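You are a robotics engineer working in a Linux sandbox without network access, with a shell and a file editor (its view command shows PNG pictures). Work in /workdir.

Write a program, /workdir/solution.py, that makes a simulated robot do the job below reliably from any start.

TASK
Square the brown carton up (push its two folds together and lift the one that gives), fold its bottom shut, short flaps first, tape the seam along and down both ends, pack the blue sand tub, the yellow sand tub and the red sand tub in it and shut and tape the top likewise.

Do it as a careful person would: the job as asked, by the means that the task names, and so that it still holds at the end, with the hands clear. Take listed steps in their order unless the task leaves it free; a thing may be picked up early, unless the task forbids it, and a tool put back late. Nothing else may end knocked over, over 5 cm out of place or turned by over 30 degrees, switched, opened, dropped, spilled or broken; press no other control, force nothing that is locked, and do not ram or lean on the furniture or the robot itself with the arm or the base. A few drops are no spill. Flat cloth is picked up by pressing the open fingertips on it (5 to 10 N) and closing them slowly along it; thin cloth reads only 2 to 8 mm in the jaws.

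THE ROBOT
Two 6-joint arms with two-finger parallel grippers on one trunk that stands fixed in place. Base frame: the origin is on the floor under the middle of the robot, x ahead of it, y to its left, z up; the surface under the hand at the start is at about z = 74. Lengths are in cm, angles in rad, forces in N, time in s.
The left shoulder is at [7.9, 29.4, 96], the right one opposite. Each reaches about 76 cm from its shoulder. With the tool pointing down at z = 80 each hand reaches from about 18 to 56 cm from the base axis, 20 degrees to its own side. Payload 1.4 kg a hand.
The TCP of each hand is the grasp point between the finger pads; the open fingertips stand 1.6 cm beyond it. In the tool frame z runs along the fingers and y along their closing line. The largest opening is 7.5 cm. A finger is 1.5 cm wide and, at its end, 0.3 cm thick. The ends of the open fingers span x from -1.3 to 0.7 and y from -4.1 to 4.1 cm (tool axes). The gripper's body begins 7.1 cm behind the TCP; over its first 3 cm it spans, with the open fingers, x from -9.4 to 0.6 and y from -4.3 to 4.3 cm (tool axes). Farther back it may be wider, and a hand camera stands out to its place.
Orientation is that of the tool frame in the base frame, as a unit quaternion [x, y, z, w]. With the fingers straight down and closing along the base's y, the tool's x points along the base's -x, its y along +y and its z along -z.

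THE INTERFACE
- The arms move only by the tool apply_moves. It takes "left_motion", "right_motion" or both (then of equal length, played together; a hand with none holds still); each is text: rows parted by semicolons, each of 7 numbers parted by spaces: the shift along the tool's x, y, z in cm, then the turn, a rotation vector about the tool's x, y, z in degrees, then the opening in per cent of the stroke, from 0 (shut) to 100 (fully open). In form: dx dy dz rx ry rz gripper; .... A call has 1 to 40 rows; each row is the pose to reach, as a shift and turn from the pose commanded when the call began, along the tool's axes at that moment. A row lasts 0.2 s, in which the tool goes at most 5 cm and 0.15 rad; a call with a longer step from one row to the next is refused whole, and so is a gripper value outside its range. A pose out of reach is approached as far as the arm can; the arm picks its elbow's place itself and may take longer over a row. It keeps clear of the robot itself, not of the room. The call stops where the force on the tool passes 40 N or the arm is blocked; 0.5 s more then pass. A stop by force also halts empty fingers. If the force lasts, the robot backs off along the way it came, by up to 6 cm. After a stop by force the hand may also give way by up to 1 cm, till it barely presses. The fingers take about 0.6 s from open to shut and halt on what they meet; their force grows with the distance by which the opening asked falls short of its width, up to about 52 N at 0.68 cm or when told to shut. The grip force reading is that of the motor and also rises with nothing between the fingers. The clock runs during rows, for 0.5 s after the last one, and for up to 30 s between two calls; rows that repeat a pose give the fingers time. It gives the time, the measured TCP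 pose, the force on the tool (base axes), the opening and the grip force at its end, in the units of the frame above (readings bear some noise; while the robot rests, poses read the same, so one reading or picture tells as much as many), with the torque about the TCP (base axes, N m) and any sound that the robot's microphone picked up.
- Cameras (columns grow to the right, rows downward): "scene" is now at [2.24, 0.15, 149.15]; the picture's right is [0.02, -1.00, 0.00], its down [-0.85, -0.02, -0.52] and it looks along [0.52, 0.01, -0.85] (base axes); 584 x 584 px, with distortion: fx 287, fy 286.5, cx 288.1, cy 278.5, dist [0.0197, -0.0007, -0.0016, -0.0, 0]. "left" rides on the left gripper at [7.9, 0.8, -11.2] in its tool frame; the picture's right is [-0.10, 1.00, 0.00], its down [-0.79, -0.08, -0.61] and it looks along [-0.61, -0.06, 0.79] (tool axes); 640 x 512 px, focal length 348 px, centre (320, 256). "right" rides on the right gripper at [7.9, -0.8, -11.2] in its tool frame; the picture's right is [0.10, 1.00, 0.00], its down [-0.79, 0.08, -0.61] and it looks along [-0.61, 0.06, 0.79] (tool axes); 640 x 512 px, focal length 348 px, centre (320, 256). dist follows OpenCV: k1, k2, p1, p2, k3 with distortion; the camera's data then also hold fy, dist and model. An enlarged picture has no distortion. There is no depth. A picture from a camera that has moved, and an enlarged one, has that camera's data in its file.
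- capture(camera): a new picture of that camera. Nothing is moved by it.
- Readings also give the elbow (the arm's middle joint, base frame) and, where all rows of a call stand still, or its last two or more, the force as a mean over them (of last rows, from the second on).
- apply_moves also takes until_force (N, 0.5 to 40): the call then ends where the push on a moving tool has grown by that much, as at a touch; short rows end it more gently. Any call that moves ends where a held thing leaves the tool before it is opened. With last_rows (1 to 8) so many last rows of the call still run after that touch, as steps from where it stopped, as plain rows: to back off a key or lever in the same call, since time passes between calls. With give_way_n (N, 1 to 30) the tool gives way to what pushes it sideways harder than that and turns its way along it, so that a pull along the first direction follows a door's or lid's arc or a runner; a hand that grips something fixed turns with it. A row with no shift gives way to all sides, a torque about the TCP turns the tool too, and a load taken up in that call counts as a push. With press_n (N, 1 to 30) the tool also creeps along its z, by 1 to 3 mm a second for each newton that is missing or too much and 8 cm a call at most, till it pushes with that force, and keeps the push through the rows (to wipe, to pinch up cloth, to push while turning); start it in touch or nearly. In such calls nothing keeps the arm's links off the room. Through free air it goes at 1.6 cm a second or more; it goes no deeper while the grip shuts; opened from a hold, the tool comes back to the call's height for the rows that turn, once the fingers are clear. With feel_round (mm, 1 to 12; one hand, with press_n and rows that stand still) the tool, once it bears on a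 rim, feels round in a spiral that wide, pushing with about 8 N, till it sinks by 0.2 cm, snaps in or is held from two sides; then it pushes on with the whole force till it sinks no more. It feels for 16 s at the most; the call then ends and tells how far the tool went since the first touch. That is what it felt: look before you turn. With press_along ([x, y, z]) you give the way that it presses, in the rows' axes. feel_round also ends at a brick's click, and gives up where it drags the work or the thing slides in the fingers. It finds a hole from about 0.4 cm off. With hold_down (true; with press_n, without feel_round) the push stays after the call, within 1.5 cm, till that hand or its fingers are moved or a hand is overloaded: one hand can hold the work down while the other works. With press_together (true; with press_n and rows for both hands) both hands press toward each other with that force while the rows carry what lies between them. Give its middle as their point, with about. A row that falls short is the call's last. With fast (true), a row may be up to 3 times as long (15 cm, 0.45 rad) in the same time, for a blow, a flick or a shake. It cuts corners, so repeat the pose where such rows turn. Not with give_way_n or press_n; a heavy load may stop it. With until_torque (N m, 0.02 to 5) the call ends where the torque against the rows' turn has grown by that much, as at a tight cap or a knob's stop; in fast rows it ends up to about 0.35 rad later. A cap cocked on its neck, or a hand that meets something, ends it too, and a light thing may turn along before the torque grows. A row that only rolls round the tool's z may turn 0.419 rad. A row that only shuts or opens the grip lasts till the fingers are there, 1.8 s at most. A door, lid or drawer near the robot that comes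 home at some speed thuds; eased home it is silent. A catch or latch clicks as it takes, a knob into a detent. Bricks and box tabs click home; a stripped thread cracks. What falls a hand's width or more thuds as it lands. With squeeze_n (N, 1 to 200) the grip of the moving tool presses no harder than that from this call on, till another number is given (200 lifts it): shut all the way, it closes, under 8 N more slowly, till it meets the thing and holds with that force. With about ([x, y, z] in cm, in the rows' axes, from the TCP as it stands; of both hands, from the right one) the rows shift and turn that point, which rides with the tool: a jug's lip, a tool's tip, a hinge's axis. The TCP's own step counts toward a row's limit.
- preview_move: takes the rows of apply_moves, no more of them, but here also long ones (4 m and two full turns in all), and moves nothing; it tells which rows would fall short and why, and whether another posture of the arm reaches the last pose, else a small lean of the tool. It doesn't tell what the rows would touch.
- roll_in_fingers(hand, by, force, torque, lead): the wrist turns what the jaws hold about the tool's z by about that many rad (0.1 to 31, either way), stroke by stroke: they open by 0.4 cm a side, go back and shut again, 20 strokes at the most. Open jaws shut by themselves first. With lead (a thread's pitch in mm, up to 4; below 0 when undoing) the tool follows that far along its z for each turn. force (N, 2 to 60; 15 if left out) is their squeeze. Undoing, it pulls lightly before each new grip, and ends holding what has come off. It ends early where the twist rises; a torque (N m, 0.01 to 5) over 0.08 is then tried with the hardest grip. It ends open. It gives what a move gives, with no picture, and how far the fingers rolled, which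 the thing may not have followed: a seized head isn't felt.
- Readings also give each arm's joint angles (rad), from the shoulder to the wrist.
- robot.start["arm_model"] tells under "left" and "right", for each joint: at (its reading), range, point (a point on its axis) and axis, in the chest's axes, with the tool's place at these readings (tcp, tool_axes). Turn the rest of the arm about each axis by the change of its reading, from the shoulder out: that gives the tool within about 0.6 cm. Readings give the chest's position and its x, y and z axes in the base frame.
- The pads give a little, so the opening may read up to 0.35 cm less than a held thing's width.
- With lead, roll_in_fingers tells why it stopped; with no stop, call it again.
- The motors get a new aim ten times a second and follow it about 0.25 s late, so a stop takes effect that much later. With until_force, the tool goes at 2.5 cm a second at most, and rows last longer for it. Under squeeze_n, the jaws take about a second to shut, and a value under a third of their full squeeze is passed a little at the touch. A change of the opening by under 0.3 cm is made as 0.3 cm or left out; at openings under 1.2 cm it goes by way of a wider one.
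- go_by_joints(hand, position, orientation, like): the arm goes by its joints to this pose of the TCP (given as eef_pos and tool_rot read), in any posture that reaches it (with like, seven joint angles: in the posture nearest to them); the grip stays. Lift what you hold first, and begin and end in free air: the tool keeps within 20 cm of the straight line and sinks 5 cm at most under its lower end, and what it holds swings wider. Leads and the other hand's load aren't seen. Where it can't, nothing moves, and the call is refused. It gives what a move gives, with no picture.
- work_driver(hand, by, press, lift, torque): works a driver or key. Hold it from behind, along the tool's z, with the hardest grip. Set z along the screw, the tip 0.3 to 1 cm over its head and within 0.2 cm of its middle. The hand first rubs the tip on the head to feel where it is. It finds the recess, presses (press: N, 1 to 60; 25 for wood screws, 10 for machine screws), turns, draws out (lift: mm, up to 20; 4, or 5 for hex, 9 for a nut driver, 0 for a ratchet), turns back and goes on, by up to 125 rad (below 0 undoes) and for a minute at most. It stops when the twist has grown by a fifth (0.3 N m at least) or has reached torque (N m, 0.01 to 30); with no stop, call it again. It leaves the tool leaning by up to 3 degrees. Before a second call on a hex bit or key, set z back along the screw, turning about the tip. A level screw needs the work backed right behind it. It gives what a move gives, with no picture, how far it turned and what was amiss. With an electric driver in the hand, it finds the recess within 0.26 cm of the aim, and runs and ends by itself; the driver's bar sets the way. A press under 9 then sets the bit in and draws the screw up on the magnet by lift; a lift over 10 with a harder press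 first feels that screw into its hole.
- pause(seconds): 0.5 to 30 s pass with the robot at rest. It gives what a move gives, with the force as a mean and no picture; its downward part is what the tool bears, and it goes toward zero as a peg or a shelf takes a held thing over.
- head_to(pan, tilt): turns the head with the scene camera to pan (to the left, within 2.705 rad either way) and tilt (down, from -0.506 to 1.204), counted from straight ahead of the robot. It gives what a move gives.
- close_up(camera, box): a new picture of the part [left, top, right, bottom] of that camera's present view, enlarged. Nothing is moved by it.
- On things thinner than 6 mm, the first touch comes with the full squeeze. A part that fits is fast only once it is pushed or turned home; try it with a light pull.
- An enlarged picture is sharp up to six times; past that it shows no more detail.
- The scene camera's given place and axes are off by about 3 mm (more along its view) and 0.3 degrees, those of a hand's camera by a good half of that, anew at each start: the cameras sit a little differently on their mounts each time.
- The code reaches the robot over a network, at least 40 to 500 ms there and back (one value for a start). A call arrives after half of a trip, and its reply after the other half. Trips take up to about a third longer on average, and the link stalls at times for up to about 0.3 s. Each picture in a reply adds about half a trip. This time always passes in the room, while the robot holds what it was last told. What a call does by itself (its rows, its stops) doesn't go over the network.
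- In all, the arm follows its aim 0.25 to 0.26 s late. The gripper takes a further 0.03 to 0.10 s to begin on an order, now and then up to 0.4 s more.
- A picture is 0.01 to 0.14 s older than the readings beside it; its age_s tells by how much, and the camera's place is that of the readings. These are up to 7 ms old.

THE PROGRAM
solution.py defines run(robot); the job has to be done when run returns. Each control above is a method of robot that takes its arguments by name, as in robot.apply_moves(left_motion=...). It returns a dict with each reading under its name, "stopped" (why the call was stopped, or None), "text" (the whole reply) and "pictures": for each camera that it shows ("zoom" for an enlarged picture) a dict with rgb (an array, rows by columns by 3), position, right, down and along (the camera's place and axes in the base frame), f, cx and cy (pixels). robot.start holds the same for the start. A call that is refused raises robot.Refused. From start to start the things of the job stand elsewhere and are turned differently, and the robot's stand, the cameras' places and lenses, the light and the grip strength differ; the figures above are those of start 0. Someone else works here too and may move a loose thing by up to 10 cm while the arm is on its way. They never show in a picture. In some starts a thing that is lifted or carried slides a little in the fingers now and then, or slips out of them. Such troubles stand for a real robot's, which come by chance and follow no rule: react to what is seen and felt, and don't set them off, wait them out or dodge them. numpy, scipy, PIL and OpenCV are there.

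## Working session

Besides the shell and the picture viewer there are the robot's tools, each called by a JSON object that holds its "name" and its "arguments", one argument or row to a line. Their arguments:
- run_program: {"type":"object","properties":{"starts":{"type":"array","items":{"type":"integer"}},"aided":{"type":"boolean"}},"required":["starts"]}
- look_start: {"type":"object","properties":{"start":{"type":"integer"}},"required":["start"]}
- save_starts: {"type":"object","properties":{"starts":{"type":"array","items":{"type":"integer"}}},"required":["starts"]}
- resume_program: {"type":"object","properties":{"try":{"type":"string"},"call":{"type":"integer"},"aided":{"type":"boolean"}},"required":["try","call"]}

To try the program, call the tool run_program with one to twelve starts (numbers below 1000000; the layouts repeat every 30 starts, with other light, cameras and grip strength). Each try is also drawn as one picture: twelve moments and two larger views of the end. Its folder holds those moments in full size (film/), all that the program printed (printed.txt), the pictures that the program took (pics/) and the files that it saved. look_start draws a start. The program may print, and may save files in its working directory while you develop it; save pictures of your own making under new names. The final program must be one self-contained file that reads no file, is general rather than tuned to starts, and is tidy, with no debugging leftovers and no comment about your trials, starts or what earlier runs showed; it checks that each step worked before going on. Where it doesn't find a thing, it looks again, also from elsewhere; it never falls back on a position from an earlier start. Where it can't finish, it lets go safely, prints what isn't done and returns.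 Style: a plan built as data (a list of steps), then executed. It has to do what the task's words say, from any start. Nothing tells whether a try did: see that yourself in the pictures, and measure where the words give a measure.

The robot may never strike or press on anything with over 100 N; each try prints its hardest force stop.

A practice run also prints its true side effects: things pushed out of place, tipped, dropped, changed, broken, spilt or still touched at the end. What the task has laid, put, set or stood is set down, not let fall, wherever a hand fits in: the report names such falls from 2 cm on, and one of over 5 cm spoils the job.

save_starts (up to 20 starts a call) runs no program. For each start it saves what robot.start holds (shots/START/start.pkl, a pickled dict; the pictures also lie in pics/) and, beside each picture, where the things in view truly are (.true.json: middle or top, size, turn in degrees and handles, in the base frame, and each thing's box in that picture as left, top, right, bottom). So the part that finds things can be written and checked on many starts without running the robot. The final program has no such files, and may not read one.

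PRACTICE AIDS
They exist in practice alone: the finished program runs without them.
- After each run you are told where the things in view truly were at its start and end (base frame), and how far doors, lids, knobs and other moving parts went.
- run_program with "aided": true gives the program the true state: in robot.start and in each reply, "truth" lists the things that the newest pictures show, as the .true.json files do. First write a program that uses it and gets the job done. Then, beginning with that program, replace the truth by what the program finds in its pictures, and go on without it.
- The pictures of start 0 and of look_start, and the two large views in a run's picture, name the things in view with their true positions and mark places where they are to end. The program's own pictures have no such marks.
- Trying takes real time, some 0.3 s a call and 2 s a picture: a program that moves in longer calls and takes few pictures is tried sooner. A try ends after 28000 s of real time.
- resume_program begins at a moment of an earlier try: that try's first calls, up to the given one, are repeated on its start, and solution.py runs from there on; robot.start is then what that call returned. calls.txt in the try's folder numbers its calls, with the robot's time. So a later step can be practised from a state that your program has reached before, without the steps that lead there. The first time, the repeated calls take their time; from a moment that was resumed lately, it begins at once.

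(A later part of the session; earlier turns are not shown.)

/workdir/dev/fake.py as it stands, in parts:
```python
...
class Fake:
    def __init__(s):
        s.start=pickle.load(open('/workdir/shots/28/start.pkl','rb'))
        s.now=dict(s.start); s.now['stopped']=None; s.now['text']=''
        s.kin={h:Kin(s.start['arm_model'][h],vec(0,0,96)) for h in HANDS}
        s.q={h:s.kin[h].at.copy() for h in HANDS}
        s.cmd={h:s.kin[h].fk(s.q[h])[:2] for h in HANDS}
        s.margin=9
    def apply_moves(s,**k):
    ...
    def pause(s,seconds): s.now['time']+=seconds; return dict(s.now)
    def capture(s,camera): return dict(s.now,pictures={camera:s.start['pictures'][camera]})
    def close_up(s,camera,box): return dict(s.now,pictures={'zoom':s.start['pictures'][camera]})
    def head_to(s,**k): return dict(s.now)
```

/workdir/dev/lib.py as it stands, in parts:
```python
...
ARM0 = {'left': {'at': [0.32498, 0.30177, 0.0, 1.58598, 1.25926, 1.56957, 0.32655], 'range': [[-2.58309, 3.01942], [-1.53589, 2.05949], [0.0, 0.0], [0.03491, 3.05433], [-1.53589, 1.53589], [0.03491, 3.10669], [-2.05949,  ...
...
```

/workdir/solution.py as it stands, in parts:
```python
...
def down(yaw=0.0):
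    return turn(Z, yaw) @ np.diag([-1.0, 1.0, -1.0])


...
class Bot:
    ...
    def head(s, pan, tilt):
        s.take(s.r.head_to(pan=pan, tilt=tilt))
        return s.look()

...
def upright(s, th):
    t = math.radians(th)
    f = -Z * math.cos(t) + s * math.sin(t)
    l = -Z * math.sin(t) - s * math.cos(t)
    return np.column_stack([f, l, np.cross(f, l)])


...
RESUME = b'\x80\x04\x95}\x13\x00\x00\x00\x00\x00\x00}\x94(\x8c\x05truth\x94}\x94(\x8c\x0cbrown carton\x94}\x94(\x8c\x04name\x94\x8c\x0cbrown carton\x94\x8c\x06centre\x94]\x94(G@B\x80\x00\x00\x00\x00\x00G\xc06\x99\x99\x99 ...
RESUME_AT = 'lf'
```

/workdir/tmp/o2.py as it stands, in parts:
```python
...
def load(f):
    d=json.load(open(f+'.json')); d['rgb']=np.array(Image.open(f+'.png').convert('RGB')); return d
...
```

View /workdir/tmp/m.png

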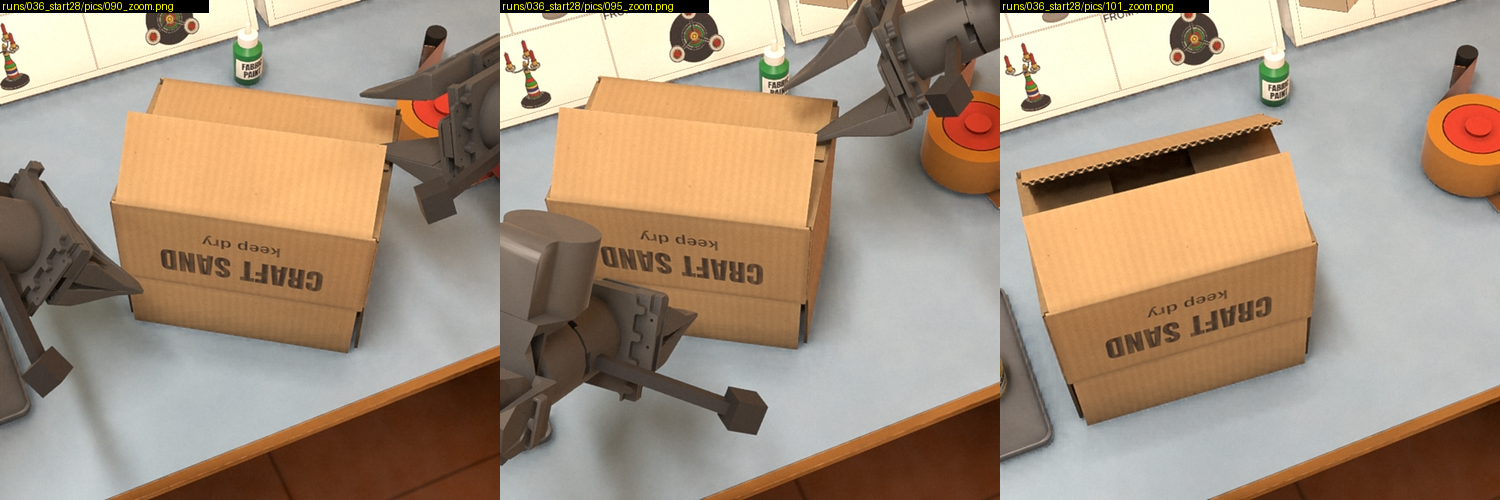

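```bash
mkdir -p /workdir/src && cd /workdir && cat > src/a_base.py <<'E'
"""Erect a flat carton, tape its bottom, pack three sand tubs, and tape its top.

Lengths are in cm, forces in N, and angles in degrees except for joint angles.
"""
import math
from collections import namedtuple

import cv2
import numpy as np
from scipy import ndimage
from scipy.optimize import least_squares
from scipy.spatial.transform import Rotation

X, Y, Z = np.eye(3)
HANDS = ('left', 'right')
TABLE = 74.0
STROKE = 7.5


class Trouble(Exception):
    """A step could not be done, or did not have its effect."""


# ---------------------------------------------------------------- geometry

def vec(*values):
    return np.array(values, float)


def norm(v):
    return float(np.linalg.norm(v))


def unit(v):
    return np.asarray(v, float) / norm(v)


def cos(deg):
    return math.cos(math.radians(deg))


def sin(deg):
    return math.sin(math.radians(deg))


def toward(deg):
    return vec(cos(deg), sin(deg), 0)


def heading(v):
    return math.degrees(math.atan2(v[1], v[0]))


def wrap(deg, period=360):
    return (deg + period / 2) % period - period / 2


def level(p, z):
    return vec(p[0], p[1], z)


def turn(axis, deg):
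    return Rotation.from_rotvec(unit(axis) * math.radians(deg)).as_matrix()


def rotvec(R):
    return Rotation.from_matrix(R).as_rotvec()


def blend(R0, R1, t):
    return R0 @ Rotation.from_rotvec(t * rotvec(R0.T @ R1)).as_matrix()


def frame(z, y):
    """Tool axes with the fingers along z, closing as nearly as can be along y."""
    z = unit(z)
    y = unit(y - z * np.dot(y, z))
    return np.column_stack([np.cross(y, z), y, z])


def lean(azimuth, tilt=0.0, roll=0.0):
    """Tool axes with the fingers tilted from straight down toward an azimuth."""
    return turn(Z, azimuth) @ turn(Y, -tilt) @ np.diag([-1.0, 1.0, -1.0]) @ turn(Z, roll)


class Block(namedtuple('Block', 'centre yaw half')):
    """An upright box that the arms keep clear of when they travel."""

    def gap(self, balls):
        d = np.abs((balls[:, :3] - self.centre) @ turn(Z, self.yaw)) - self.half
        return np.linalg.norm(np.maximum(d, 0), axis=1) + np.minimum(d.max(1), 0) - balls[:, 3]


def ball_gap(a, b):
    return (np.linalg.norm(a[:, None, :3] - b[None, :, :3], axis=2) - a[:, None, 3] - b[None, :, 3]).min()


# ---------------------------------------------------------------- arms

TCP = vec(0, 0, 0)
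TIP = vec(-0.3, 0, 1.6)
WRIST = vec(-4.4, 0, -16.6)
JOINT_STIFFNESS = vec(80, 80, 80, 10, 10, 10)
FINGER_BALLS = np.array([[-0.3, 0, 0.5, 1.1], [-1.2, 0, -2, 1.6], [-2.8, 0, -5, 2.4]])
HAND_BALLS = np.array([[x, y, -8.8, 2.6] for x in (-7.2, -4.4, -1.6) for y in (-2.6, 2.6)]
                      + [[-4.4, 0, -12.5, 3.4], [*WRIST, 3.6], [2, 0, -12.5, 1.2], [5, 0, -12.5, 1.2], [8.2, 0, -12, 1.9]])

Way = namedtuple('Way', 'p R grip force', defaults=(None, None, None, None))
Way.__doc__ = 'Where the working point goes, the tool axes, the opening (%) and the push; None keeps what it was.'
NO_PUSH = vec(0, 0, 0)


class Arm:
    """One arm: its kinematics, the error of its readings, and what it has been told."""

    def __init__(self, name, model, chest):
        self.name = name
        self.used = [i for i, axis in enumerate(model['axis']) if norm(axis) > 0.5]
        self.q0 = np.array(model['at'])[self.used]
        self.low, self.high = np.array(model['range'])[self.used].T
        self.points = np.array(model['point'])[self.used] + chest
        self.axes = np.array([unit(model['axis'][i]) for i in self.used])
        self.skews = [np.cross(np.eye(3), axis) for axis in self.axes]
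        self.p0 = np.array(model['tcp']) + chest
        self.R0 = Rotation.from_matrix(np.array(model['tool_axes']).T).as_matrix()
        self.dq, self.dp = np.zeros(6), np.zeros(3)
        self.point = TIP
        self.weight, self.weight_at, self.held = 0.0, TCP, np.zeros((0, 4))
        self.q = self.width = self.command = self.aim = self.grip = None
        self.force = NO_PUSH

    def chain(self, q):
        """The tool's pose, and each joint's point and axis, as the robot reckons them."""
        R, shift, points, axes = np.eye(3), np.zeros(3), [], []
        for K, axis, p, d in zip(self.skews, self.axes, self.points, q - self.q0):
            points.append(R @ p + shift)
            axes.append(R @ axis)
            step = np.eye(3) + math.sin(d) * K + (1 - math.cos(d)) * K @ K
            shift = shift + R @ (p - step @ p)
            R = R @ step
        return R @ self.p0 + shift, R @ self.R0, np.array(points), np.array(axes)

    def fk(self, q):
        p, R = self.chain(q + self.dq)[:2]
        return p + self.dp, R

    def ik(self, p, R, q, true=True):
        """Joint angles for a TCP pose, and their margin to the limits (below 0: out of reach)."""
        dq, dp = (self.dq, self.dp) if true else (0, 0)
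        for _ in range(40):
            p1, R1, points, axes = self.chain(q + dq)
            error = np.r_[(p - dp - p1) / 20, rotvec(R @ R1.T)]
            if np.abs(error).max() < 1e-4:
                break
            J = np.vstack([np.cross(axes, p1 - points).T / 20, axes.T])
            step = np.linalg.solve(J.T @ J + 1e-4 * np.eye(6), J.T @ error)
            q = np.clip(q + step * min(1, 0.4 / np.abs(step).max()), self.low, self.high)
        miss = np.abs(error).max()
        return q, (min((q - self.low).min(), (self.high - q).min()) if miss < 3e-3 else -miss)

    def solve(self, p, R):
        wrist = p + R @ WRIST - self.points[0]
        swing = self.axes[0][2] * math.atan2(wrist[1], wrist[0])
        seeds = [self.q] + [vec(swing, *rest, 1.57, roll) for roll in (0, -1.5, 1.5)
                            for rest in ((0.5, 1.6, 0.5), (0.3, 2.2, -0.8))]
        for seed in seeds:
            q, margin = self.ik(p, R, seed)
            if margin > 0:
                break
        return q, margin

    def sag(self, q, force):
        """How far the soft joints yield while the tool carries its load and pushes with this force."""
        p, R, points, axes = self.chain(q + self.dq)
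        torque = np.cross(p + R @ self.point - points, -force) + np.cross(p + R @ self.weight_at - points, -self.weight * Z)
        return (torque * axes).sum(1) / 100 / JOINT_STIFFNESS

    def balls(self, q, grip=None):
        """Spheres (x, y, z, radius) that cover the arm and what it holds."""
        p, R, points, axes = self.chain(q + self.dq)
        spread = vec(0, (self.grip if grip is None else grip) / 200 * STROKE, 0, 0)
        tool = np.vstack([FINGER_BALLS + spread, FINGER_BALLS - spread, HAND_BALLS, self.held])
        wrist, along = p + R @ WRIST, unit(points[3] - points[2])
        across = np.cross(axes[2], along)
        knee = points[2] + 6 * along + 5.5 * across * np.sign(across[2])
        parts = [np.c_[p + tool[:, :3] @ R.T, tool[:, 3]],
                 [[*(wrist + 6.3 * unit(points[4] - wrist)), 3.7], [*points[2], 6], [*(wrist + points[3]) / 2, 3.8]],
                 np.c_[np.linspace(knee, points[3], 7), np.full(7, 3.9)],
                 np.c_[np.linspace(points[1], points[2], 7), np.full(7, 3.9)]]
        return np.vstack(parts) + np.r_[self.dp, 0]

    def at(self):
        """Where the working point is."""
        p, R = self.fk(self.q)
        return p + R @ self.point

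    def goal(self):
        """Where the working point has been sent."""
        return self.aim[0] + self.aim[1] @ self.point


# ---------------------------------------------------------------- pictures

class View:
    """A picture with its camera."""

    def __init__(self, picture):
        self.rgb = np.asarray(picture['rgb'])
        self.p = np.array(picture['position'], float)
        self.R = np.array([picture['right'], picture['down'], picture['along']], float)
        self.K = np.array([[picture['f'], 0, picture['cx']], [0, picture.get('fy', picture['f']), picture['cy']], [0, 0, 1]], float)
        self.dist = np.array(picture.get('dist', np.zeros(5)), float)

    def pixel(self, points):
        c = (np.asarray(points, float) - self.p) @ self.R.T
        depth = np.maximum(c[..., 2], 0.5)
        x, y = c[..., 0] / depth, c[..., 1] / depth
        if self.dist.any():
            k1, k2, p1, p2, k3 = self.dist
            r2 = x * x + y * y
            gain = 1 + r2 * (k1 + r2 * (k2 + r2 * k3))
            x, y = x * gain + 2 * p1 * x * y + p2 * (r2 + 2 * x * x), y * gain + p1 * (r2 + 2 * y * y) + 2 * p2 * x * y
        return np.stack([self.K[0, 0] * x + self.K[0, 2], self.K[1, 1] * y + self.K[1, 2]], -1)

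    def ray(self, pixels):
        pixels = np.asarray(pixels, float)
        flat = cv2.undistortPoints(pixels.reshape(-1, 1, 2), self.K, self.dist).reshape(-1, 2)
        return (np.c_[flat, np.ones(len(flat))] @ self.R).reshape(pixels.shape[:-1] + (3,))

    def on_level(self, pixels, z):
        d = self.ray(pixels)
        return self.p + d * ((z - self.p[2]) / d[..., 2])[..., None]

    def scale(self, point):
        """Pixels per cm at a point."""
        return self.K[0, 0] / np.maximum((np.asarray(point) - self.p) @ self.R[2], 1)


# ---------------------------------------------------------------- the robot

class Rig:
    """Moves the arms in true coordinates, with pushes, and takes pictures."""

    def __init__(self, robot):
        self.robot = robot
        start = robot.start
        start = dev_start(start)  #DEV
        chest = np.array(start['chest position'], float)
        self.arms = {hand: Arm(hand, start['arm_model'][hand], chest) for hand in HANDS}
        self.left, self.right = self.arms.values()
        self.blocks = {}
        self.scene = None
        self.sounds = ''
        self.read(start)
        for arm in self.arms.values():
            arm.grip = min(100.0, arm.width / STROKE * 100)
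            self.settle(arm)

    def read(self, reply):
        dev_read(self, reply)  #DEV
        self.sounds += ''.join(line for line in reply.get('text', '').split('\n') if line.startswith('heard:'))
        for hand, arm in self.arms.items():
            if hand + '_eef_pos' in reply:
                pose = np.array(reply[hand + '_eef_pos'], float), Rotation.from_quat(reply[hand + '_tool_rot']).as_matrix()
                arm.q = arm.ik(*pose, np.array(reply[hand + '_joint angles'])[arm.used], true=False)[0]
                arm.width = reply[hand + '_width']
        return reply

    def heard(self):
        sounds, self.sounds = self.sounds, ''
        return sounds

    @staticmethod
    def settle(arm):
        """After a stop the arm is commanded to where it stands."""
        arm.command = arm.chain(arm.q)[:2]
        arm.force = NO_PUSH
        arm.aim = arm.fk(arm.q + arm.sag(arm.q, NO_PUSH))

    def move(self, left=None, right=None, step=3.0, swing=0.11, hold=0):
        """Take one or both hands through waypoints, by so many cm and rad a row at most."""
        ways = {self.arms[hand]: [w] if isinstance(w, Way) else w for hand, w in zip(HANDS, (left, right)) if w is not None}
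        last = {arm: Way(arm.goal(), arm.aim[1], arm.grip, arm.force) for arm in ways}
        rows = {arm: [] for arm in ways}
        for k in range(max(map(len, ways.values()))):
            ahead = {arm: Way(*(old if new is None else new for old, new in zip(last[arm], w[min(k, len(w) - 1)])))
                     for arm, w in ways.items()}
            count = max(self.row_count(arm, last[arm], ahead[arm], step, swing) for arm in ways)
            for arm in ways:
                a, b = last[arm], ahead[arm]
                rows[arm] += [Way(a.p + (b.p - a.p) * t, blend(a.R, b.R, t), b.grip, a.force + (b.force - a.force) * t)
                              for t in np.arange(1, count + 1) / count]
            last = ahead
        self.play({arm: self.commands(arm, r + r[-1:] * hold) for arm, r in rows.items()})

    @staticmethod
    def row_count(arm, a, b, step, swing):
        push = norm(b.force - a.force)
        shift = max(norm(b.p - a.p) / step, norm(b.p - a.p - (b.R - a.R) @ arm.point) / 3.5)
        return max(1, math.ceil(max(shift + push / 2, norm(rotvec(a.R.T @ b.R)) / swing + push / 4) - 1e-6))

    @staticmethod
    def commands(arm, rows):
        """Each row with the pose that has to be commanded for it."""
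        q, out = arm.q, []
        for row in rows:
            q, margin = arm.ik(row.p - row.R @ arm.point, row.R, q)
            if margin < -0.02:
                log('UNREACHABLE', arm.name, np.round(row.p, 1), np.round(q, 2), round(margin, 3))  #DEV
                raise Trouble('the %s hand cannot reach its place' % arm.name)
            dev_row(arm, q, margin)  #DEV
            out.append((row, arm.chain(np.clip(q - arm.sag(q, row.force), arm.low + 0.01, arm.high - 0.01))[:2]))
        return out

    def play(self, plans):
        for first in range(0, len(next(iter(plans.values()))), 40):
            part = {arm: plan[first:first + 40] for arm, plan in plans.items()}
            motion = {}
            for arm, plan in part.items():
                p0, R0 = arm.command
                motion[arm.name + '_motion'] = ';'.join(
                    ' '.join('%.3f' % v for v in (*(R0.T @ (p - p0)), *np.degrees(rotvec(R0.T @ R)), row.grip))
                    for row, (p, R) in plan)
            try:
                reply = self.read(self.robot.apply_moves(**motion))
            except self.robot.Refused as refusal:
                raise Trouble('a move was refused: %s' % refusal) from None
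            for arm, plan in part.items():
                row, arm.command = plan[-1]
                arm.aim, arm.grip, arm.force = (row.p - row.R @ arm.point, row.R), row.grip, row.force
            dev_moved(self, part, reply)  #DEV
            if reply['stopped'] or 'out of reach' in reply['text']:
                for arm in part:
                    self.settle(arm)
                raise Trouble('a move was stopped: %s' % (reply['stopped'] or 'out of reach'))

    def clearance(self, arm, q, other, grip=None):
        balls = arm.balls(q, grip)
        return min([ball_gap(balls, other) - 1] + [block.gap(balls).min() for block in self.blocks.values()])

    def route(self, arm, end, grip):
        """Joint waypoints from where the arm is to the end, clear of the blocks and of the other arm."""
        start = arm.ik(*arm.aim, arm.q)[0]
        other = next(a.balls(a.q) for a in self.arms.values() if a is not arm)
        ends = [(arm.fk(q)[0], self.clearance(arm, q, other, grip)) for q in (start, end)]

        def steps(corners):
            return [q for a, b in zip(corners, corners[1:])
                    for q in np.linspace(a, b, 2 + int(np.abs((b - a) * (3, 3, 2.5, 1.5, 1.2, 1)).max() / 0.16))[1:]]

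        def is_clear(q):
            p = arm.fk(q)[0]
            need = min([3.5] + [gap - 0.4 + 0.3 * max(0, norm(p - at) - 2) for at, gap in ends])
            return self.clearance(arm, q, other, grip) > need

        chance = np.random.default_rng(0)
        options = [[start, end]]
        for spread in (0.15, 0.3, 0.5, 0.8):
            for _ in range(150):
                bend = chance.normal(0, spread, 6) * (0.5, 1, 1, 1, 0.5, 0.2) + chance.normal(0, spread / 4, (2, 6))
                via = start + np.outer((chance.uniform(0, 0.4), chance.uniform(0.6, 1)), end - start) + bend
                options.append([start, *np.clip(via, arm.low + 0.1, arm.high - 0.1), end])
        for corners in sorted(options, key=lambda c: np.linalg.norm(np.diff(c, axis=0), axis=1).sum()):
            path = steps(corners)
            if all(is_clear(q) for q in path[2::5]) and all(is_clear(q) for q in path):
                return path
        raise Trouble('there is no free way for the %s hand' % arm.name)

    def travel(self, arm, way):
        """Take one hand through free air to a waypoint."""
        end, margin = arm.solve(way.p - way.R @ arm.point, way.R)
        if margin < -0.02:
            log('UNREACHABLE travel', arm.name, np.round(way.p, 1), np.round(end, 2), round(margin, 3))  #DEV
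            raise Trouble('the %s hand cannot reach its place' % arm.name)
        grip = arm.grip if way.grip is None else way.grip
        poses = [arm.fk(q) for q in self.route(arm, end, grip)]
        self.move(**{arm.name: [Way(p + R @ arm.point, R, grip, NO_PUSH) for p, R in poses]}, step=4.2, swing=0.135)

    def wait(self, seconds):
        self.read(self.robot.pause(seconds=seconds))

    def look(self, camera='scene'):
        view = View(self.read(self.robot.capture(camera=camera))['pictures'][camera])
        if camera == 'scene':
            self.scene = view
        return view

    def face(self, pan, tilt):
        self.read(self.robot.head_to(pan=pan, tilt=tilt))
        return self.look()

    def zoom(self, point, radius):
        """An enlarged picture of the scene within so many cm of a point."""
        height, width = self.scene.rgb.shape[:2]
        half = min(radius * self.scene.scale(point), min(height, width) / 2 - 1)
        u, v = np.clip(self.scene.pixel(point), half, (width - half, height - half))
        reply = self.robot.close_up(camera='scene', box=[int(u - half), int(v - half), int(u + half), int(v + half)])
        return View(self.read(reply)['pictures']['zoom'])
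E
cat > src/dev.py <<'E'


# ---------------------------------------------------------------- DEV
import pickle, os, sys, traceback
LOG = open('log.txt', 'a', buffering=1) if __name__ != 'lib' else sys.stdout
TRUTH = {}
DEV = dict(quiet=0, time=0, margin=9)
CAL28 = dict(left=[0.2,0.1,-0.2,6.8,-0.5,0.6,2.3,0,-0.6], right=[0.5,-0.3,1.3,1.6,1.3,-3,1,-0.1,0.3])


def log(*a):
    print(*a, file=LOG)


def dev_start(start):
    if 'arm_model' not in start:
        start = dict(start, arm_model=ARM0)
        start.setdefault('chest position', [0, 0, 96])
    return start


def dev_read(rig, r):
    DEV['time'] = r.get('time', DEV['time']); DEV['rig'] = rig
    for x in r.get('truth') or []:
        TRUTH[x['name']] = x


def dev_row(arm, q, margin):
    DEV['margin'] = min(DEV['margin'], margin)


def f1(v):
    return '(' + ' '.join('%.1f' % x for x in v) + ')'


def dev_moved(rig, part, r):
    extra = [l for l in r['text'].split('\n') if l and not l.startswith(('time', 'left_', 'right_', 'chest', 'head', 'left joints', 'right joints', 'truth'))]
    if not DEV['quiet'] or r['stopped'] or any(not e.startswith('heard') for e in extra):
        log('t%.0f' % r['time'], *['%s %s e%s%s w%.1f' % (a.name[0], f1(a.goal()), f1(a.at() - a.goal()), ' F' + f1(a.force) if a.force.any() else '', a.width) for a in part], r['stopped'] or '', *extra)


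def angles():
    ab = lambda n: ''.join(w[0].upper() if w == 'back' else w[0] for w in n.split()[2:])
    c = TRUTH.get('brown carton', {})
    log('   ANG', ' '.join('%s=%.0f' % (ab(n), t['now']) for n, t in sorted(TRUTH.items()) if 'now' in t), c.get('centre'), c.get('yaw'), c.get('tilt'))


def mark(job, name):
    rig = job.rig
    log('MARK', name, DEV['time'])
    st = dict(job={k: v for k, v in job.__dict__.items() if k != 'rig'}, blocks=rig.blocks, truth=TRUTH,
              arms={h: {k: getattr(a, k) for k in 'dq dp point weight weight_at held command aim grip force q'.split()} for h, a in rig.arms.items()})
    def plain(x):
        if isinstance(x, dict): return {k: plain(v) for k, v in x.items()}
        if isinstance(x, View): return None
        if isinstance(x, tuple) and hasattr(x, '_fields'): return ('NT', type(x).__name__, [plain(v) for v in x])
        if isinstance(x, list): return [plain(v) for v in x]
        return x
    with open('state_%s.pkl' % name, 'wb') as f:
        pickle.dump((DEV['time'], pickle.dumps(plain(st))), f)


def resume(job):
    if 'RESUME' not in globals():
        return None
    def rich(x):
        if isinstance(x, dict): return {k: rich(v) for k, v in x.items()}
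        if isinstance(x, tuple) and len(x) == 3 and isinstance(x[0], str) and x[0] == 'NT': return globals()[x[1]](*[rich(v) for v in x[2]])
        if isinstance(x, list): return [rich(v) for v in x]
        return x
    st = rich(pickle.loads(RESUME))
    job.__dict__.update(st['job']); job.rig.blocks = st['blocks']
    for h, d in st['arms'].items():
        job.rig.arms[h].__dict__.update(d)
    job.rig.look()
    return RESUME_AT

E
python3 - <<'E'
s=open('/workdir/dev/lib.py').read()
a=s.index('ARM0 = '); b=s.index('\n',a)
open('/workdir/src/dev.py','a').write('\n'+s[a:b]+'\n')
E
./py -c "
import pickle
s=pickle.load(open('shots/28/start.pkl','rb')); print([k for k in s if k!='pictures'], s['chest position'])
import numpy as np
a=np.array([1.,2,3]); print(np.cross(np.eye(3),a))"
```

```text
['stopped', 'text', 'time', 'left_eef_pos', 'left_tool_rot', 'left_ft_force', 'left_wrist_torque', 'left_width', 'left_grip_force', 'left_joint angles', 'left_elbow', 'right_eef_pos', 'right_tool_rot', 'right_ft_force', 'right_wrist_torque', 'right_width', 'right_grip_force', 'right_joint angles', 'right_elbow', 'chest position', 'chest axes', 'head pan, tilt', 'arm_model'] [-0.01, -0.01, 96.0]
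[[ 0. -3.  2.]
 [ 3.  0. -1.]
 [-2.  1.  0.]]
```

```bash
cd /workdir && cat > src/b_things.py <<'E'


# ---------------------------------------------------------------- the things

HALF_LENGTH, HALF_WIDTH, HALF_HEIGHT, FLAP, BOARD = 11.0, 7.5, 5.05, 7.5, 0.35
END, SIDE = HALF_LENGTH + BOARD, HALF_WIDTH + BOARD


class Box(namedtuple('Box', 'centre yaw')):
    """The squared carton. s runs along its seam to the left, n across it away from the robot."""

    @property
    def s(self):
        return toward(self.yaw)

    @property
    def n(self):
        return toward(self.yaw - 90)

    @property
    def rim(self):
        return self.centre + HALF_HEIGHT * Z

    def block(self, above, near=SIDE, far=SIDE):
        """The room that it takes, with flaps that stand so high above its rim."""
        top = self.rim[2] + above
        return Block(level(self.centre + (far - near) / 2 * self.n, (top + TABLE) / 2), self.yaw,
                     vec(END, (near + far) / 2, (top - TABLE) / 2))


Gun = namedtuple('Gun', 'hub yaw')
Gun.__doc__ = "The tape gun lying on its side: the middle of its roll, and the heading from its handle to its head."

# Places on the gun, from the middle of its roll: toward its head, to its left, and up.
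HANDLE = vec(-10.5, -1.8, -0.3)
ROLLER = vec(10.4, -6.1, 0)
GUN_MIDDLE = vec(-1, -1, 0)
GUN_WEIGHT = 4.5
GUN_HEIGHT = TABLE + 2.9
ROLLER_RADIUS = 1.2
GUN_BALLS = np.array([[3 * cos(a), 3 * sin(a), 0, 2.9] for a in range(0, 360, 45)]
                     + [[f, -1.8, 0, 1.9] for f in (-8, -11, -14, -17.5)] + [[*ROLLER, 2.7], [6.5, -4, 0, 2.8]])


def gun_block(gun):
    return Block(level(gun.hub + turn(Z, gun.yaw) @ vec(-3.8, -0.95, 0), GUN_HEIGHT), gun.yaw, vec(15.4, 6.4, 2.9))
E
cat > src/t_truth.py <<'E'


def carton_truth(job):
    for k in [k for k in TRUTH if 'carton' in k]: del TRUTH[k]
    job.rig.look()
    T = TRUTH
    g = lambda n: T.get('brown carton' + n)
    w = -unit(next(t['axis'] for n, t in T.items() if n.endswith('wall')))
    u = unit(next(vec(*g(n)['axis']) * k for n, k in ((' front bottom flap', -1), (' back bottom flap', 1), (' front top flap', 1), (' back top flap', -1)) if g(n)))
    n = np.cross(u, w)
    a = next(t['now'] if 'back' not in k else 180 - t['now'] for k, t in T.items() if k.endswith('wall'))
    d = cos(a) * u + sin(a) * n
    C = vec(*g('')['centre']) + 0.175 * n + 7.5 * d if g('') else vec(*g(' back wall')['centre']) - 0.175 * n - 7.5 * d
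    s = u * np.sign(u[1])
    log('CARTON', f1(C), 'yaw %.0f' % heading(s), 'w', f1(w), a)
    angles()
    return C, heading(s), a


def see_flat(job):
    C, yaw, a = carton_truth(job)
    return Box(level(C + 7.5 * toward(yaw), TABLE), yaw)


def see_box(job):
    C, yaw, a = carton_truth(job)
    return Box(C, yaw)


def see_gun(job):
    job.rig.look()
    t = TRUTH['red tape gun']
    return Gun(vec(*t['centre']) + turn(Z, t['yaw']) @ vec(3.8, 0.95, 0), t['yaw'])


def see_tub(job, colour):
    job.rig.look()
    return vec(*TRUTH[colour + ' sand tub']['centre'])


def survey(job):
    rig = job.rig
    for h, a in rig.arms.items():
        a.dq, a.dp = np.radians(CAL28[h][:6]), vec(*CAL28[h][6:9])
        rig.settle(a)
    job.edge, job.tray = 35.0, vec(53.5, 9, TABLE)
    job.bench = vec(46, -23, TABLE)
    job.taping = vec(48, -22, TABLE)
    rig.blocks['table'] = Block(vec(job.edge + 50, 0, TABLE - 10), 0, vec(50, 120, 10))
    rig.blocks['back'] = Block(vec(job.edge + 58, 0, TABLE), 0, vec(20, 120, 60))
    rig.blocks['tray'] = Block(job.tray, 0, vec(9.5, 9.5, 4.6))
    park(job)
    rig.face(-0.35, 0.95)
    job.gun_home = job.gun = see_gun(job)
    rig.blocks['gun'] = gun_block(job.gun)
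E
cat > src/d_carton.py <<'E'


# ---------------------------------------------------------------- handling the carton

PARKING = dict(left=Way(vec(22, 42, 97), lean(35, 20)), right=Way(vec(20, -50, 97), lean(-45, 10)))


def park(job, *hands):
    """Take the hands out of the scene camera's view of the work."""
    for hand in hands or HANDS:
        arm = job.rig.arms[hand]
        arm.point = TIP
        if norm(arm.goal() - PARKING[hand].p) > 1:
            job.rig.travel(arm, PARKING[hand])


def square(job):
    """Hold the flat carton down, push its right fold toward the left one and lift it.

    The creases spring back, so the walls are taken well past upright.
    """
    rig = job.rig
    flat = see_flat(job)
    O, s, n = flat.centre, flat.s, flat.n
    rig.blocks['carton'] = Block(O - 7.5 * s, flat.yaw, vec(18.5, 12.6, 1.3))
    R_left = turn(s, -40) @ lean(flat.yaw - 180)
    R_right = turn(n, 40) @ turn(s, -15) @ lean(flat.yaw - 90)
    rig.left.point, rig.right.point = TIP, vec(0, -3.75, 1.6)
    pin, fold = O - 1.5 * s - 14.5 * n, O - 27.2 * s - 3 * n
    rig.travel(rig.left, Way(pin + 6 * Z, R_left, 0))
    rig.travel(rig.right, Way(fold + 6 * Z, R_right, 100))
    rig.move(left=Way(pin - 0.5 * Z), right=Way(fold - 0.3 * Z), step=1.5)
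    pin = level(pin, rig.left.at()[2])
    rig.move(left=Way(pin + 0.7 * Z), step=1.5)
    pin = pin + 2.8 * n
    rig.move(left=Way(pin + 0.6 * Z), step=0.7)
    rig.move(left=Way(pin + 0.3 * Z, force=-10 * Z))
    rig.move(right=Way(fold + 1.7 * s + 0.3 * Z, force=4 * s), step=0.7)
    hinge = O - HALF_LENGTH * s + 0.5 * Z - 3 * n
    rig.right.point = vec(0, -3.75, 1.2)

    def arc(angle, radius, push):
        out = sin(angle) * Z - cos(angle) * s
        return Way(hinge + radius * out, force=-push * out * max(0, 1 - angle / 90))

    rig.move(right=[arc(a, 14.5, 4) for a in range(5, 91, 5)] + [arc(a, 13.5, 4) for a in range(95, 138, 6)], step=1.5)
    angles()  #DEV
    rig.wait(6)
    rig.move(right=[arc(a, 13.5, 0) for a in range(130, 65, -10)])
    rig.move(left=[Way(force=NO_PUSH), Way(pin - 5 * n + 6 * Z)], right=Way(rig.right.goal() + 4 * Z - 4 * s))
    rig.blocks['carton'] = Block(O, flat.yaw, vec(12.5, 12.6, 15.8))
    park(job)


def stand(job):
    """Pinch the upper bottom flap of the lying carton and tumble it onto its top flaps."""
    rig, arm = job.rig, job.rig.right
    box = see_box(job)
    rig.blocks['carton'] = Block(level(box.centre, TABLE), box.yaw, vec(12, 12.6, 15.8))
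    hinge = box.centre - HALF_HEIGHT * box.n + (HALF_WIDTH + BOARD / 2) * Z
    arm.point = TCP

    def pinch(hinge, tilt, yaw, grip=None):
        R = lean(yaw - 90, tilt, 90)
        return Way(hinge - 5.5 * R[:, 2], R, grip)

    take = pinch(hinge, 60, box.yaw)
    before = hinge - 6 * box.n + Z
    rig.travel(arm, Way(before - 6 * box.n + 2 * Z, take.R, 100))
    rig.move(right=[Way(before), take], step=2)
    rig.move(right=Way(grip=0), hold=1)
    pivot = job.bench - SIDE * X

    def tumbled(angle):
        return pivot + (15.5 * sin(angle) - 17.75 * cos(angle)) * X + (17.75 * sin(angle) + 15.5 * cos(angle)) * Z

    rig.move(right=[pinch(hinge + 6 * Z, 60, box.yaw), pinch(tumbled(55) + 3 * Z - 2 * X, 20, 90)], step=2)
    rig.move(right=[pinch(tumbled(a) - 0.3 * Z - 2 * X, tilt, 90) for a, tilt in ((55, 20), (65, 20), (75, 20), (83, 22), (90, 25))]
             + [pinch(tumbled(90), 25, 90)], step=1.5)
    rig.move(right=Way(grip=60), hold=1)
    rig.move(right=Way(arm.goal() - 6 * arm.aim[1][:, 2]))
    rig.blocks['carton'] = Box(job.bench + 12.65 * Z, 90).block(FLAP)
    park(job, 'right')


def on_flap(box, inward, angle, radius, off):
    """A point on the flap that folds toward inward: so far from its crease, and so far off its outer face."""
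    long = abs(inward @ box.n) > 0.5
    crease = box.rim - (HALF_WIDTH + BOARD / 2) * inward if long else box.rim - BOARD * Z - (HALF_LENGTH + BOARD / 2) * inward
    return crease + radius * (sin(angle) * inward + cos(angle) * Z) + off * (sin(angle) * Z - cos(angle) * inward)


def folding_push(inward, angle, radius, stiffness, lag=0):
    """The push that a crease of this stiffness (N m / rad) takes; it yields from about 52 degrees on."""
    size = stiffness * math.radians(np.clip(angle, 0, 52)) / radius * 100
    return size * (cos(angle - lag) * inward - sin(angle - lag) * Z)


def spread(job):
    """Bend both long flaps outward, so that the short ones can pass between them."""
    rig = job.rig
    box = see_box(job)
    rig.blocks['carton'] = box.block(FLAP)
    s, n = box.s, box.n
    rig.left.point, rig.right.point = TCP, TIP
    R_right = lean(box.yaw - 60, 40)

    def pinch(angle, radius=6.0, grip=0):
        return Way(on_flap(box, n, angle, radius, 0) + 6.5 * s, turn(s, angle) @ lean(box.yaw - 180, 48), grip)

    def tip(angle, radius=6.0):
        return Way(on_flap(box, -n, angle, radius, -0.6) + 5 * s, R_right, 0)

    rig.travel(rig.left, pinch(-10, 12, 50))
    rig.move(left=[pinch(0, 9, 50), pinch(0, 6, 50), pinch(0)], hold=1, step=2)
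    rig.travel(rig.right, tip(22, 11))
    rig.move(right=tip(25, 6.5), step=2.5)
    sweep = range(10, -36, -5)
    rig.move(left=[pinch(min(0, a)) for a in sweep], right=[tip(a) for a in sweep], step=1, hold=6)
    rig.move(left=[pinch(-20), pinch(-8), pinch(-8)], right=[tip(-20), tip(20), tip(20, 10.5)], step=2)
    rig.move(left=[pinch(-8, 6, 50), pinch(-8, 6, 50), pinch(-10, 11, 50)], step=2)
    rig.blocks['carton'] = box.block(FLAP, SIDE + 1.5, SIDE + 1.5)
    park(job)


def fold_short_flaps(job):
    """Push both short flaps in at once, well past shut, so that they stay down."""
    rig = job.rig
    box = see_box(job)
    rig.blocks['carton'] = box.block(FLAP, SIDE + 1.5, SIDE + 1.5)
    inward = dict(left=-box.s, right=box.s)
    first = dict(left=lean(box.yaw - 155, 42), right=lean(box.yaw - 35, 40))
    last = dict(left=lean(box.yaw - 135, 40), right=lean(box.yaw - 45, 28))

    def tips(*poses):
        return {hand: [Way(on_flap(box, inward[hand], angle, radius, 0.8), blend(first[hand], last[hand], np.clip((angle - 50) / 60, 0, 1)),
                           0, folding_push(inward[hand], angle, radius, stiffness)) for angle, radius, stiffness in poses]
                for hand in HANDS}

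    for hand, (way,) in tips((-15, 11, 0)).items():
        rig.arms[hand].point = TIP
        rig.travel(rig.arms[hand], way)
    rig.move(**tips((-20, 6.6, 0)))
    rig.move(**tips(*[(a, 6.2, 0.4) for a in (*range(0, 131, 10), 138)]), step=1)
    angles()  #DEV
    rig.wait(8)
    rig.move(**tips((110, 6.2, 0.2), (85, 6.2, 0), (30, 7, 0), (10, 10, 0)))
    park(job)


def fold_long_flaps(job):
    """Push both long flaps in at once and keep them shut till their creases have set."""
    rig = job.rig
    box = see_box(job)
    rig.blocks['carton'] = box.block(FLAP, SIDE + 1.5, SIDE + 1.5)
    inward = dict(left=box.n, right=-box.n)
    R = dict(left=lean(box.yaw - 145, 47), right=lean(box.yaw - 30, 45))

    def tip(hand, angle, radius=6.2, stiffness=0.66):
        return Way(on_flap(box, inward[hand], angle, radius, 0.7) + 5 * box.s, R[hand], 0,
                   folding_push(inward[hand], angle, radius, stiffness, 15))

    outside = dict(left=-35, right=-24)
    for hand in HANDS:
        rig.arms[hand].point = TIP
        rig.travel(rig.arms[hand], tip(hand, outside[hand] + 6, 11.5))
    rig.move(**{hand: tip(hand, outside[hand], 6.5) for hand in HANDS})
    rig.move(**{hand: [tip(hand, a) for a in (*range(-10, 91, 10), 95)] for hand in HANDS}, step=1)
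    angles()  #DEV
    for _ in range(3):
        rig.wait(30)
    rig.move(**{hand: [tip(hand, 70, 6.2, 0.3), tip(hand, 45, 6.2, 0), tip(hand, 20, 7.5, 0), tip(hand, 10, 11, 0)] for hand in HANDS})
    rig.blocks['carton'] = box.block(5.5)
    park(job)


def carry(job, route, splay, squeeze=4.5):
    """Squeeze the carton's end walls between the hands and take it along a route.

    The route lists the carton's centre, its yaw and the pitch of the right hand about the seam.
    The right hand's two fingertips set the carton's pitch; the left hand's one is a pivot.
    """
    rig = job.rig
    rig.left.point, rig.right.point = TIP, vec(0.7, 0, 1.6)

    def hands(centre, yaw, pitch, gap=0.0, push=0.0, back=0.0):
        s = toward(yaw)
        R_left = lean(yaw - 170, 45, -90)
        R_right = turn(s, -pitch) @ frame(sin(splay) * s - cos(splay) * Z, toward(yaw - 90))
        return (Way(centre + (END + 0.35 + gap) * s - back * R_left[:, 2], R_left, 0, -push * s),
                Way(centre - (END + gap) * s - back * R_right[:, 2], R_right, 65, push * s))

    def go(*poses, **pace):
        rig.move(*map(list, zip(*poses)), **pace)

    centre, yaw, pitch = route[0]
    for arm, way in zip(rig.arms.values(), hands(centre, yaw, max(pitch, 10), 2.5, 0, 8)):
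        rig.travel(arm, way)
    go(hands(*route[0], 2.5), hands(*route[0]), hands(*route[0], 0, squeeze), step=1.5, hold=2)
    angles(); rig.zoom(centre, 22)  #DEV
    for a, b in zip(route, route[1:]):
        count = max(1, int(max(abs(b[1] - a[1]), abs(b[2] - a[2])) / 8))
        go(*[hands(*(x + (y - x) * k / count for x, y in zip(a, b)), 0, squeeze) for k in range(1, count + 1)], step=1.5, swing=0.08)
        angles()  #DEV
    rig.zoom(route[-1][0], 22)  #DEV
    centre, yaw, pitch = route[-1]
    go(hands(*route[-1]), hands(*route[-1], 2.5), hands(centre, yaw, min(pitch, 65), 2.5, 0, 8), step=2)


TAPING_YAW = 128


def turn_for_taping(job):
    """Turn the carton so that the arms work on opposite sides of its seam."""
    box = see_box(job)
    job.rig.blocks['carton'] = box.block(5.5)
    goal = Box(level(job.taping, box.centre[2]), TAPING_YAW)
    carry(job, [(box.centre, box.yaw, 45), (box.centre + Z, box.yaw, 45),
                (goal.centre + Z, goal.yaw, 45), (goal.centre - 0.2 * Z, goal.yaw, 45)], splay=18)
    job.rig.blocks['carton'] = goal.block(5.5)
    park(job)
E
cat > src/z_dev.py <<'E'


class Job:
    def __init__(self, robot):
        self.rig = Rig(robot)


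def run(robot):
    job = Job(robot)
    at = resume(job)
    names = [n for n, f in STEPS]
    try:
        for n, f in STEPS[names.index(at) + 1 if at in names else 0:]:
            log('==', n)
            f(job)
            mark(job, n)
            if n == STOP: break
    except Trouble as e:
        log('TROUBLE', e, [(f.name, f.lineno) for f in traceback.extract_tb(e.__traceback__)][1:])
        if DEV.get('dry'): raise
    try:
        job.rig.look(); angles(); job.rig.zoom(job.bench + 8 * Z, 24)
    except Exception as e:
        log(repr(e))
E
cat > tmp/e.py <<'E'
STEPS = [('survey', survey), ('square', square), ('stand', stand), ('spread', spread), ('short', fold_short_flaps), ('long', fold_long_flaps), ('turn', turn_for_taping)]
STOP = None
E
cat > dev/mk.sh <<'E'
#!/bin/bash
# usage: [R=018:mark] [N=lines] dev/mk.sh extra files...   (dev build + dry run)
cd /workdir; cat src/a_base.py src/dev.py src/b_things.py src/d_carton.py src/e_*.py src/t_truth.py src/z_dev.py "$@" > solution.py 2>/dev/null
if [ -n "$R" ]; then python3 - "$R" <<'P'
import sys,glob,pickle
t,m=sys.argv[1].split(':')
d=sorted(glob.glob('runs/%s*'%t))[0]
tm,st=pickle.load(open('%s/state_%s.pkl'%(d,m),'rb'))
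calls=[l.split() for l in open(d+'/calls.txt') if l.split() and l.split()[0].isdigit()]
c=[int(l[0]) for l in calls if float(l[1])<=tm+0.051][-1]
open('solution.py','a').write('\nRESUME = %r\nRESUME_AT = %r\n'%(st,m))
print('resume try',d[5:],'call',c)
P
fi
python3 -m py_compile solution.py
./py dev/dry.py 2>&1 | cut -c1-200 | tail -${N:-2}
E
cat > dev/dry.py <<'E'
import sys,os,pickle,time,traceback
import numpy as np
from scipy.spatial.transform import Rotation as Rot
os.makedirs('/tmp/dry',exist_ok=True); os.chdir('/tmp/dry')
g={'__name__':'lib'}; exec(compile(open('/workdir/solution.py').read(),'solution.py','exec'),g)
HANDS=g['HANDS']; vec=g['vec']; Z=g['Z']; Box=g['Box']
class Fake:
    class Refused(Exception): pass
    def __init__(s):
        s.start=pickle.load(open('/workdir/shots/28/start.pkl','rb'))
        s.now=dict(s.start); s.now['stopped']=None; s.now['text']=''
        s.kin={h:g['Arm'](h,s.start['arm_model'][h],vec(0,0,96)) for h in HANDS}
        s.q={h:s.kin[h].q0.copy() for h in HANDS}
        s.cmd={h:s.kin[h].chain(s.q[h])[:2] for h in HANDS}
        s.gap=99
    def put(s,h,p,R,q):
        s.q[h]=q; s.cmd[h]=(p,R); s.now[h+'_eef_pos']=p; s.now[h+'_tool_rot']=Rot.from_matrix(R).as_quat(); s.now[h+'_joint angles']=np.insert(q,2,0)
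    def apply_moves(s,**k):
        rows={h:[np.array(r.split(),float) for r in k[h+'_motion'].split(';')] for h in HANDS if h+'_motion' in k}
        base=dict(s.cmd); n=len(next(iter(rows.values()))); arms=g['DEV']['rig'].arms; worst=99
        for i in range(n):
            for h in rows:
                r=rows[h][i]; p0,R0=base[h]; prev=s.cmd[h]
                p=p0+R0@r[:3]; R=R0@Rot.from_rotvec(np.radians(r[3:6])).as_matrix()
                assert np.linalg.norm(p-prev[0])<=5.001 and np.linalg.norm(g['rotvec'](prev[1].T@R))<=.1501,'step'
                s.put(h,p,R,s.kin[h].ik(p,R,s.q[h])[0]); s.now[h+'_width']=round(max(r[6]*.075,g['DEV'].get('width',{}).get(h,0)),2)
            worst=min(worst,g['ball_gap'](*[arms[h].balls(s.q[h]) for h in HANDS]))
        if worst<3: print('   arms gap %.1f'%worst)
        s.gap=min(s.gap,worst)
        s.now['time']+=n*.2+.5
        return dict(s.now,text='heard: rip')
    def pause(s,seconds): s.now['time']+=seconds; return dict(s.now)
    def capture(s,camera): return dict(s.now,pictures={camera:s.start['pictures'][camera]})
    def close_up(s,camera,box): return dict(s.now,pictures={'zoom':s.start['pictures'][camera]})
    def head_to(s,**k): return dict(s.now)
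r=Fake()
if 'RESUME' in g:
    st=pickle.loads(g['RESUME'])
    for h in HANDS:
        a=st['arms'][h]; r.put(h,*a['command'],r.kin[h].ik(*a['command'],a['q'])[0])
    r.start=dict(r.now,pictures=r.start['pictures'])
def see_box(job):
    b=job.rig.blocks['carton']
    if hasattr(job,'box'): return job.box
    if abs(b.half[2]-15.8)<.01: return Box(g['level'](b.centre,81.85),b.yaw)
    return Box(g['level'](b.centre,86.65),b.yaw)
g.update(see_flat=lambda job:Box(vec(51.5,-16,74),90),see_box=see_box,see_gun=lambda job:getattr(job,'gun',None) or g['Gun'](vec(59.7,-52.6,76.9),5),angles=lambda:0,mark=lambda j,n:print('   margin %.2f'%g['DEV']['margin']) or g['DEV'].update(margin=9),
  see_tub=lambda job,c:dict(blue=vec(49.5,13.7,76.5),yellow=vec(52.3,4.3,76.5),red=vec(58.5,12,76.5))[c])
g['DEV']['dry']=True
t=time.time()
try: g['run'](r); print('DRY OK arms gap %.1f'%r.gap,'time',round(r.now['time']),'cpu %.1f'%(time.time()-t))
except Exception as e: print('DRY FAIL',repr(e),[(f.name,f.lineno) for f in traceback.extract_tb(e.__traceback__)][1:])
E
N=100 dev/mk.sh tmp/e.py | grep -v '^t[0-9]'
```

```text
== survey
   margin 0.26
== square
   margin 0.10
== stand
   margin 0.08
== spread
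   arms gap -0.7
   arms gap -0.6
   arms gap 0.9
   arms gap 1.0
   arms gap 1.0
   arms gap 2.8
   margin 0.38
== short
   arms gap 2.7
   margin 0.22
== long
   arms gap -1.9
   arms gap -1.7
   margin 0.34
== turn
   margin 0.18
DRY OK arms gap -1.9 time 313 cpu 3.1
```

```bash
cd /workdir && python3 - <<'E'
s=open('src/d_carton.py').read()
s=s.replace("R_right = lean(box.yaw - 60, 40)","R_right = lean(box.yaw - 35, 38)")
open('src/d_carton.py','w').write(s)
s=open('dev/dry.py').read()
s=s.replace("for h in HANDS]))\n        if worst<3","for h in HANDS]))\n        if worst<3")
s=s.replace("            worst=min(worst,g['ball_gap'](*[arms[h].balls(s.q[h]) for h in HANDS]))","""            if s.rows:
                for h in rows: s.true[h]=s.rows[h].pop(0)
            worst=min(worst,g['ball_gap'](*[arms[h].balls(s.true.get(h,s.q[h])) for h in HANDS]))""")
s=s.replace("        s.gap=99\n","        s.gap=99; s.rows={h:[] for h in HANDS}; s.true={}\n")
s=s.replace("r=Fake()\n","r=Fake()\ndr=g['dev_row']\ng['dev_row']=lambda a,q,m:(dr(a,q,m),r.rows[a.name].append(q))\n")
open('dev/dry.py','w').write(s)
E
N=100 dev/mk.sh tmp/e.py | grep -v '^t[0-9]'
```

```text
== survey
   margin 0.26
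== square
   margin 0.10
== stand
   margin 0.08
== spread
   arms gap 1.2
   arms gap 1.4
   arms gap 2.5
   margin 0.38
== short
   arms gap 1.7
   arms gap 1.7
   margin 0.22
== long
   arms gap -1.6
   arms gap -1.3
   margin 0.34
== turn
   margin 0.18
DRY OK arms gap -1.6 time 312 cpu 3.2
```

```bash
cd /workdir && cat > dev/sol.py <<'E'
import sys,pickle,itertools
g={'__name__':'lib'}
exec(compile(open('/workdir/solution.py').read(),'solution.py','exec'),g)
globals().update({k:v for k,v in g.items() if not k.startswith('__')})
np.set_printoptions(precision=2,suppress=True,linewidth=200)
def arms():
    A={h:Arm(h,ARM0[h],vec(0,0,96)) for h in HANDS}
    for a in A.values(): a.q=a.q0; a.grip=0
    return A
E
cat > tmp/s3.py <<'E'
from sol import *
A=arms()
boxes=[Box(vec(x,y,z),90) for x,y in((45,-25),(50,-20)) for z in(86.65,79.4)]
def ev(h,R):
    out=[];m=9
    for b in boxes:
        i=b.n if h=='left' else -b.n
        for a,r in (((-29 if h=='left' else -18),11.5),(-30,6.5),(40,6.2),(92,6.2)):
            q,mm=A[h].solve(on_flap(b,i,a,r,0.7)+5*b.s-R@TIP,R); m=min(m,mm)
            if m<0.1: return m,None
        out.append(A[h].balls(q))
    return m,out
L={(az,t,r):ev('left',lean(az,t,r)) for az in(-65,-55,-45) for t in(47,55,62) for r in(-60,-30,0,30,60)}
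Rr={(az,t,r):ev('right',lean(az,t,r)) for az in(60,70,80) for t in(45,55) for r in(-60,-30,0,30,60)}
res=[(round(min(ball_gap(x[6:],y) for x,y in zip(a[1],b[1])),1),k,l,round(a[0],2),round(b[0],2)) for k,a in L.items() if a[1] for l,b in Rr.items() if b[1]]
for r in sorted(res,reverse=True)[:4]: print(r)
for r in [r for r in sorted(res,reverse=True) if r[1][2]==0 and r[2][2]==0][:8]: print(r)
E
./py tmp/s3.py | sed 's/np.float64//g'
```

```text
((7.2), (-65, 62, -60), (60, 55, 30), (1.07), (0.31))
((6.8), (-55, 62, -60), (60, 55, 30), (0.96), (0.31))
((6.2), (-45, 62, -60), (60, 55, 30), (0.84), (0.31))
((6.0), (-65, 55, -60), (60, 55, 30), (1.08), (0.31))
((2.5), (-65, 62, 0), (60, 55, 0), (1.14), (0.58))
((2.0), (-55, 62, 0), (60, 55, 0), (1.12), (0.58))
((1.5), (-45, 62, 0), (60, 55, 0), (1.13), (0.58))
((1.1), (-65, 55, 0), (60, 55, 0), (1.2), (0.58))
((0.6), (-55, 55, 0), (60, 55, 0), (1.19), (0.58))
((0.1), (-45, 55, 0), (60, 55, 0), (1.13), (0.58))
((-0.6), (-65, 47, 0), (60, 55, 0), (0.91), (0.58))
((-1.0), (-55, 47, 0), (60, 55, 0), (0.9), (0.58))
```

```bash
cd /workdir && cat >> dev/sol.py <<'E'
def cloud(b,long=0,short=90):
    P=[]
    for i,t,w,a in ((b.n,b.s,10.7,long),(-b.n,b.s,10.7,long),(b.s,b.n,7.2,short),(-b.s,b.n,7.2,short)):
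        for x in np.linspace(-w,w,15):
            P+=[on_flap(b,i,a,r,0)+x*t for r in (0,2,4,6,7.5)]+[on_flap(b,i,0,r,0)+x*t for r in (-2.5,-5,-8)]
    return np.c_[P,np.full(len(P),0.2)]
E
cat > tmp/s3.py <<'E'
from sol import *
A=arms()
boxes=[Box(vec(x,y,z),90) for x,y in((45,-25),(50,-20)) for z in(86.65,79.4)]
def ev(h,R):
    out=[];m=9;c=9
    for b in boxes:
        i=b.n if h=='left' else -b.n
        for a,r in (((-29 if h=='left' else -18),11.5),(-30,6.5),(0,6.2),(20,6.2),(40,6.2),(65,6.2),(92,6.2)):
            q,mm=A[h].solve(on_flap(b,i,a,r,0.7)+5*b.s-R@TIP,R); m=min(m,mm)
            if m<0.1: return m,None,0
            c=min(c,ball_gap(A[h].balls(q)[6:],cloud(b,max(a,-10))))
        out.append(A[h].balls(q))
    return m,out,c
L={(az,t,r):ev('left',lean(az,t,r)) for az in(-65,-55,-45) for t in(45,52) for r in(-60,-30,0,30)}
Rr={(az,t,r):ev('right',lean(az,t,r)) for az in(60,70,80) for t in(38,45,52) for r in(-60,-30,0,30,60)}
res=[(round(min(ball_gap(x[6:],y) for x,y in zip(a[1],b[1])),1),round(a[2],1),round(b[2],1),k,l,round(a[0],2),round(b[0],2)) for k,a in L.items() if a[1] for l,b in Rr.items() if b[1]]
for r in sorted(res,key=lambda r:-min(r[:3]))[:10]: print(r)
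print([r for r in res if r[3]==(-55,45,0) and r[4]==(60,45,0)])
E
./py tmp/s3.py | sed 's/np.float64//g'
```

```text
((1.6), (3.0), (2.8), (-65, 52, -60), (60, 45, -60), (1.09), (0.18))
((2.6), (3.0), (1.6), (-65, 52, -60), (60, 52, -60), (1.09), (0.21))
((2.0), (3.6), (1.6), (-55, 52, -60), (60, 52, -60), (0.95), (0.21))
((1.5), (3.3), (1.6), (-65, 45, -60), (60, 52, -60), (0.87), (0.21))
((1.4), (3.4), (1.6), (-45, 52, -60), (60, 52, -60), (0.8), (0.21))
((1.3), (3.2), (1.6), (-65, 52, -30), (60, 52, -60), (1.1), (0.21))
((1.2), (3.6), (2.8), (-55, 52, -60), (60, 45, -60), (0.95), (0.18))
((1.0), (3.8), (1.6), (-55, 45, -60), (60, 52, -60), (0.93), (0.21))
((0.7), (3.7), (1.6), (-55, 52, -30), (60, 52, -60), (1.11), (0.21))
((0.7), (3.4), (2.8), (-45, 52, -60), (60, 45, -60), (0.8), (0.18))
[]
```

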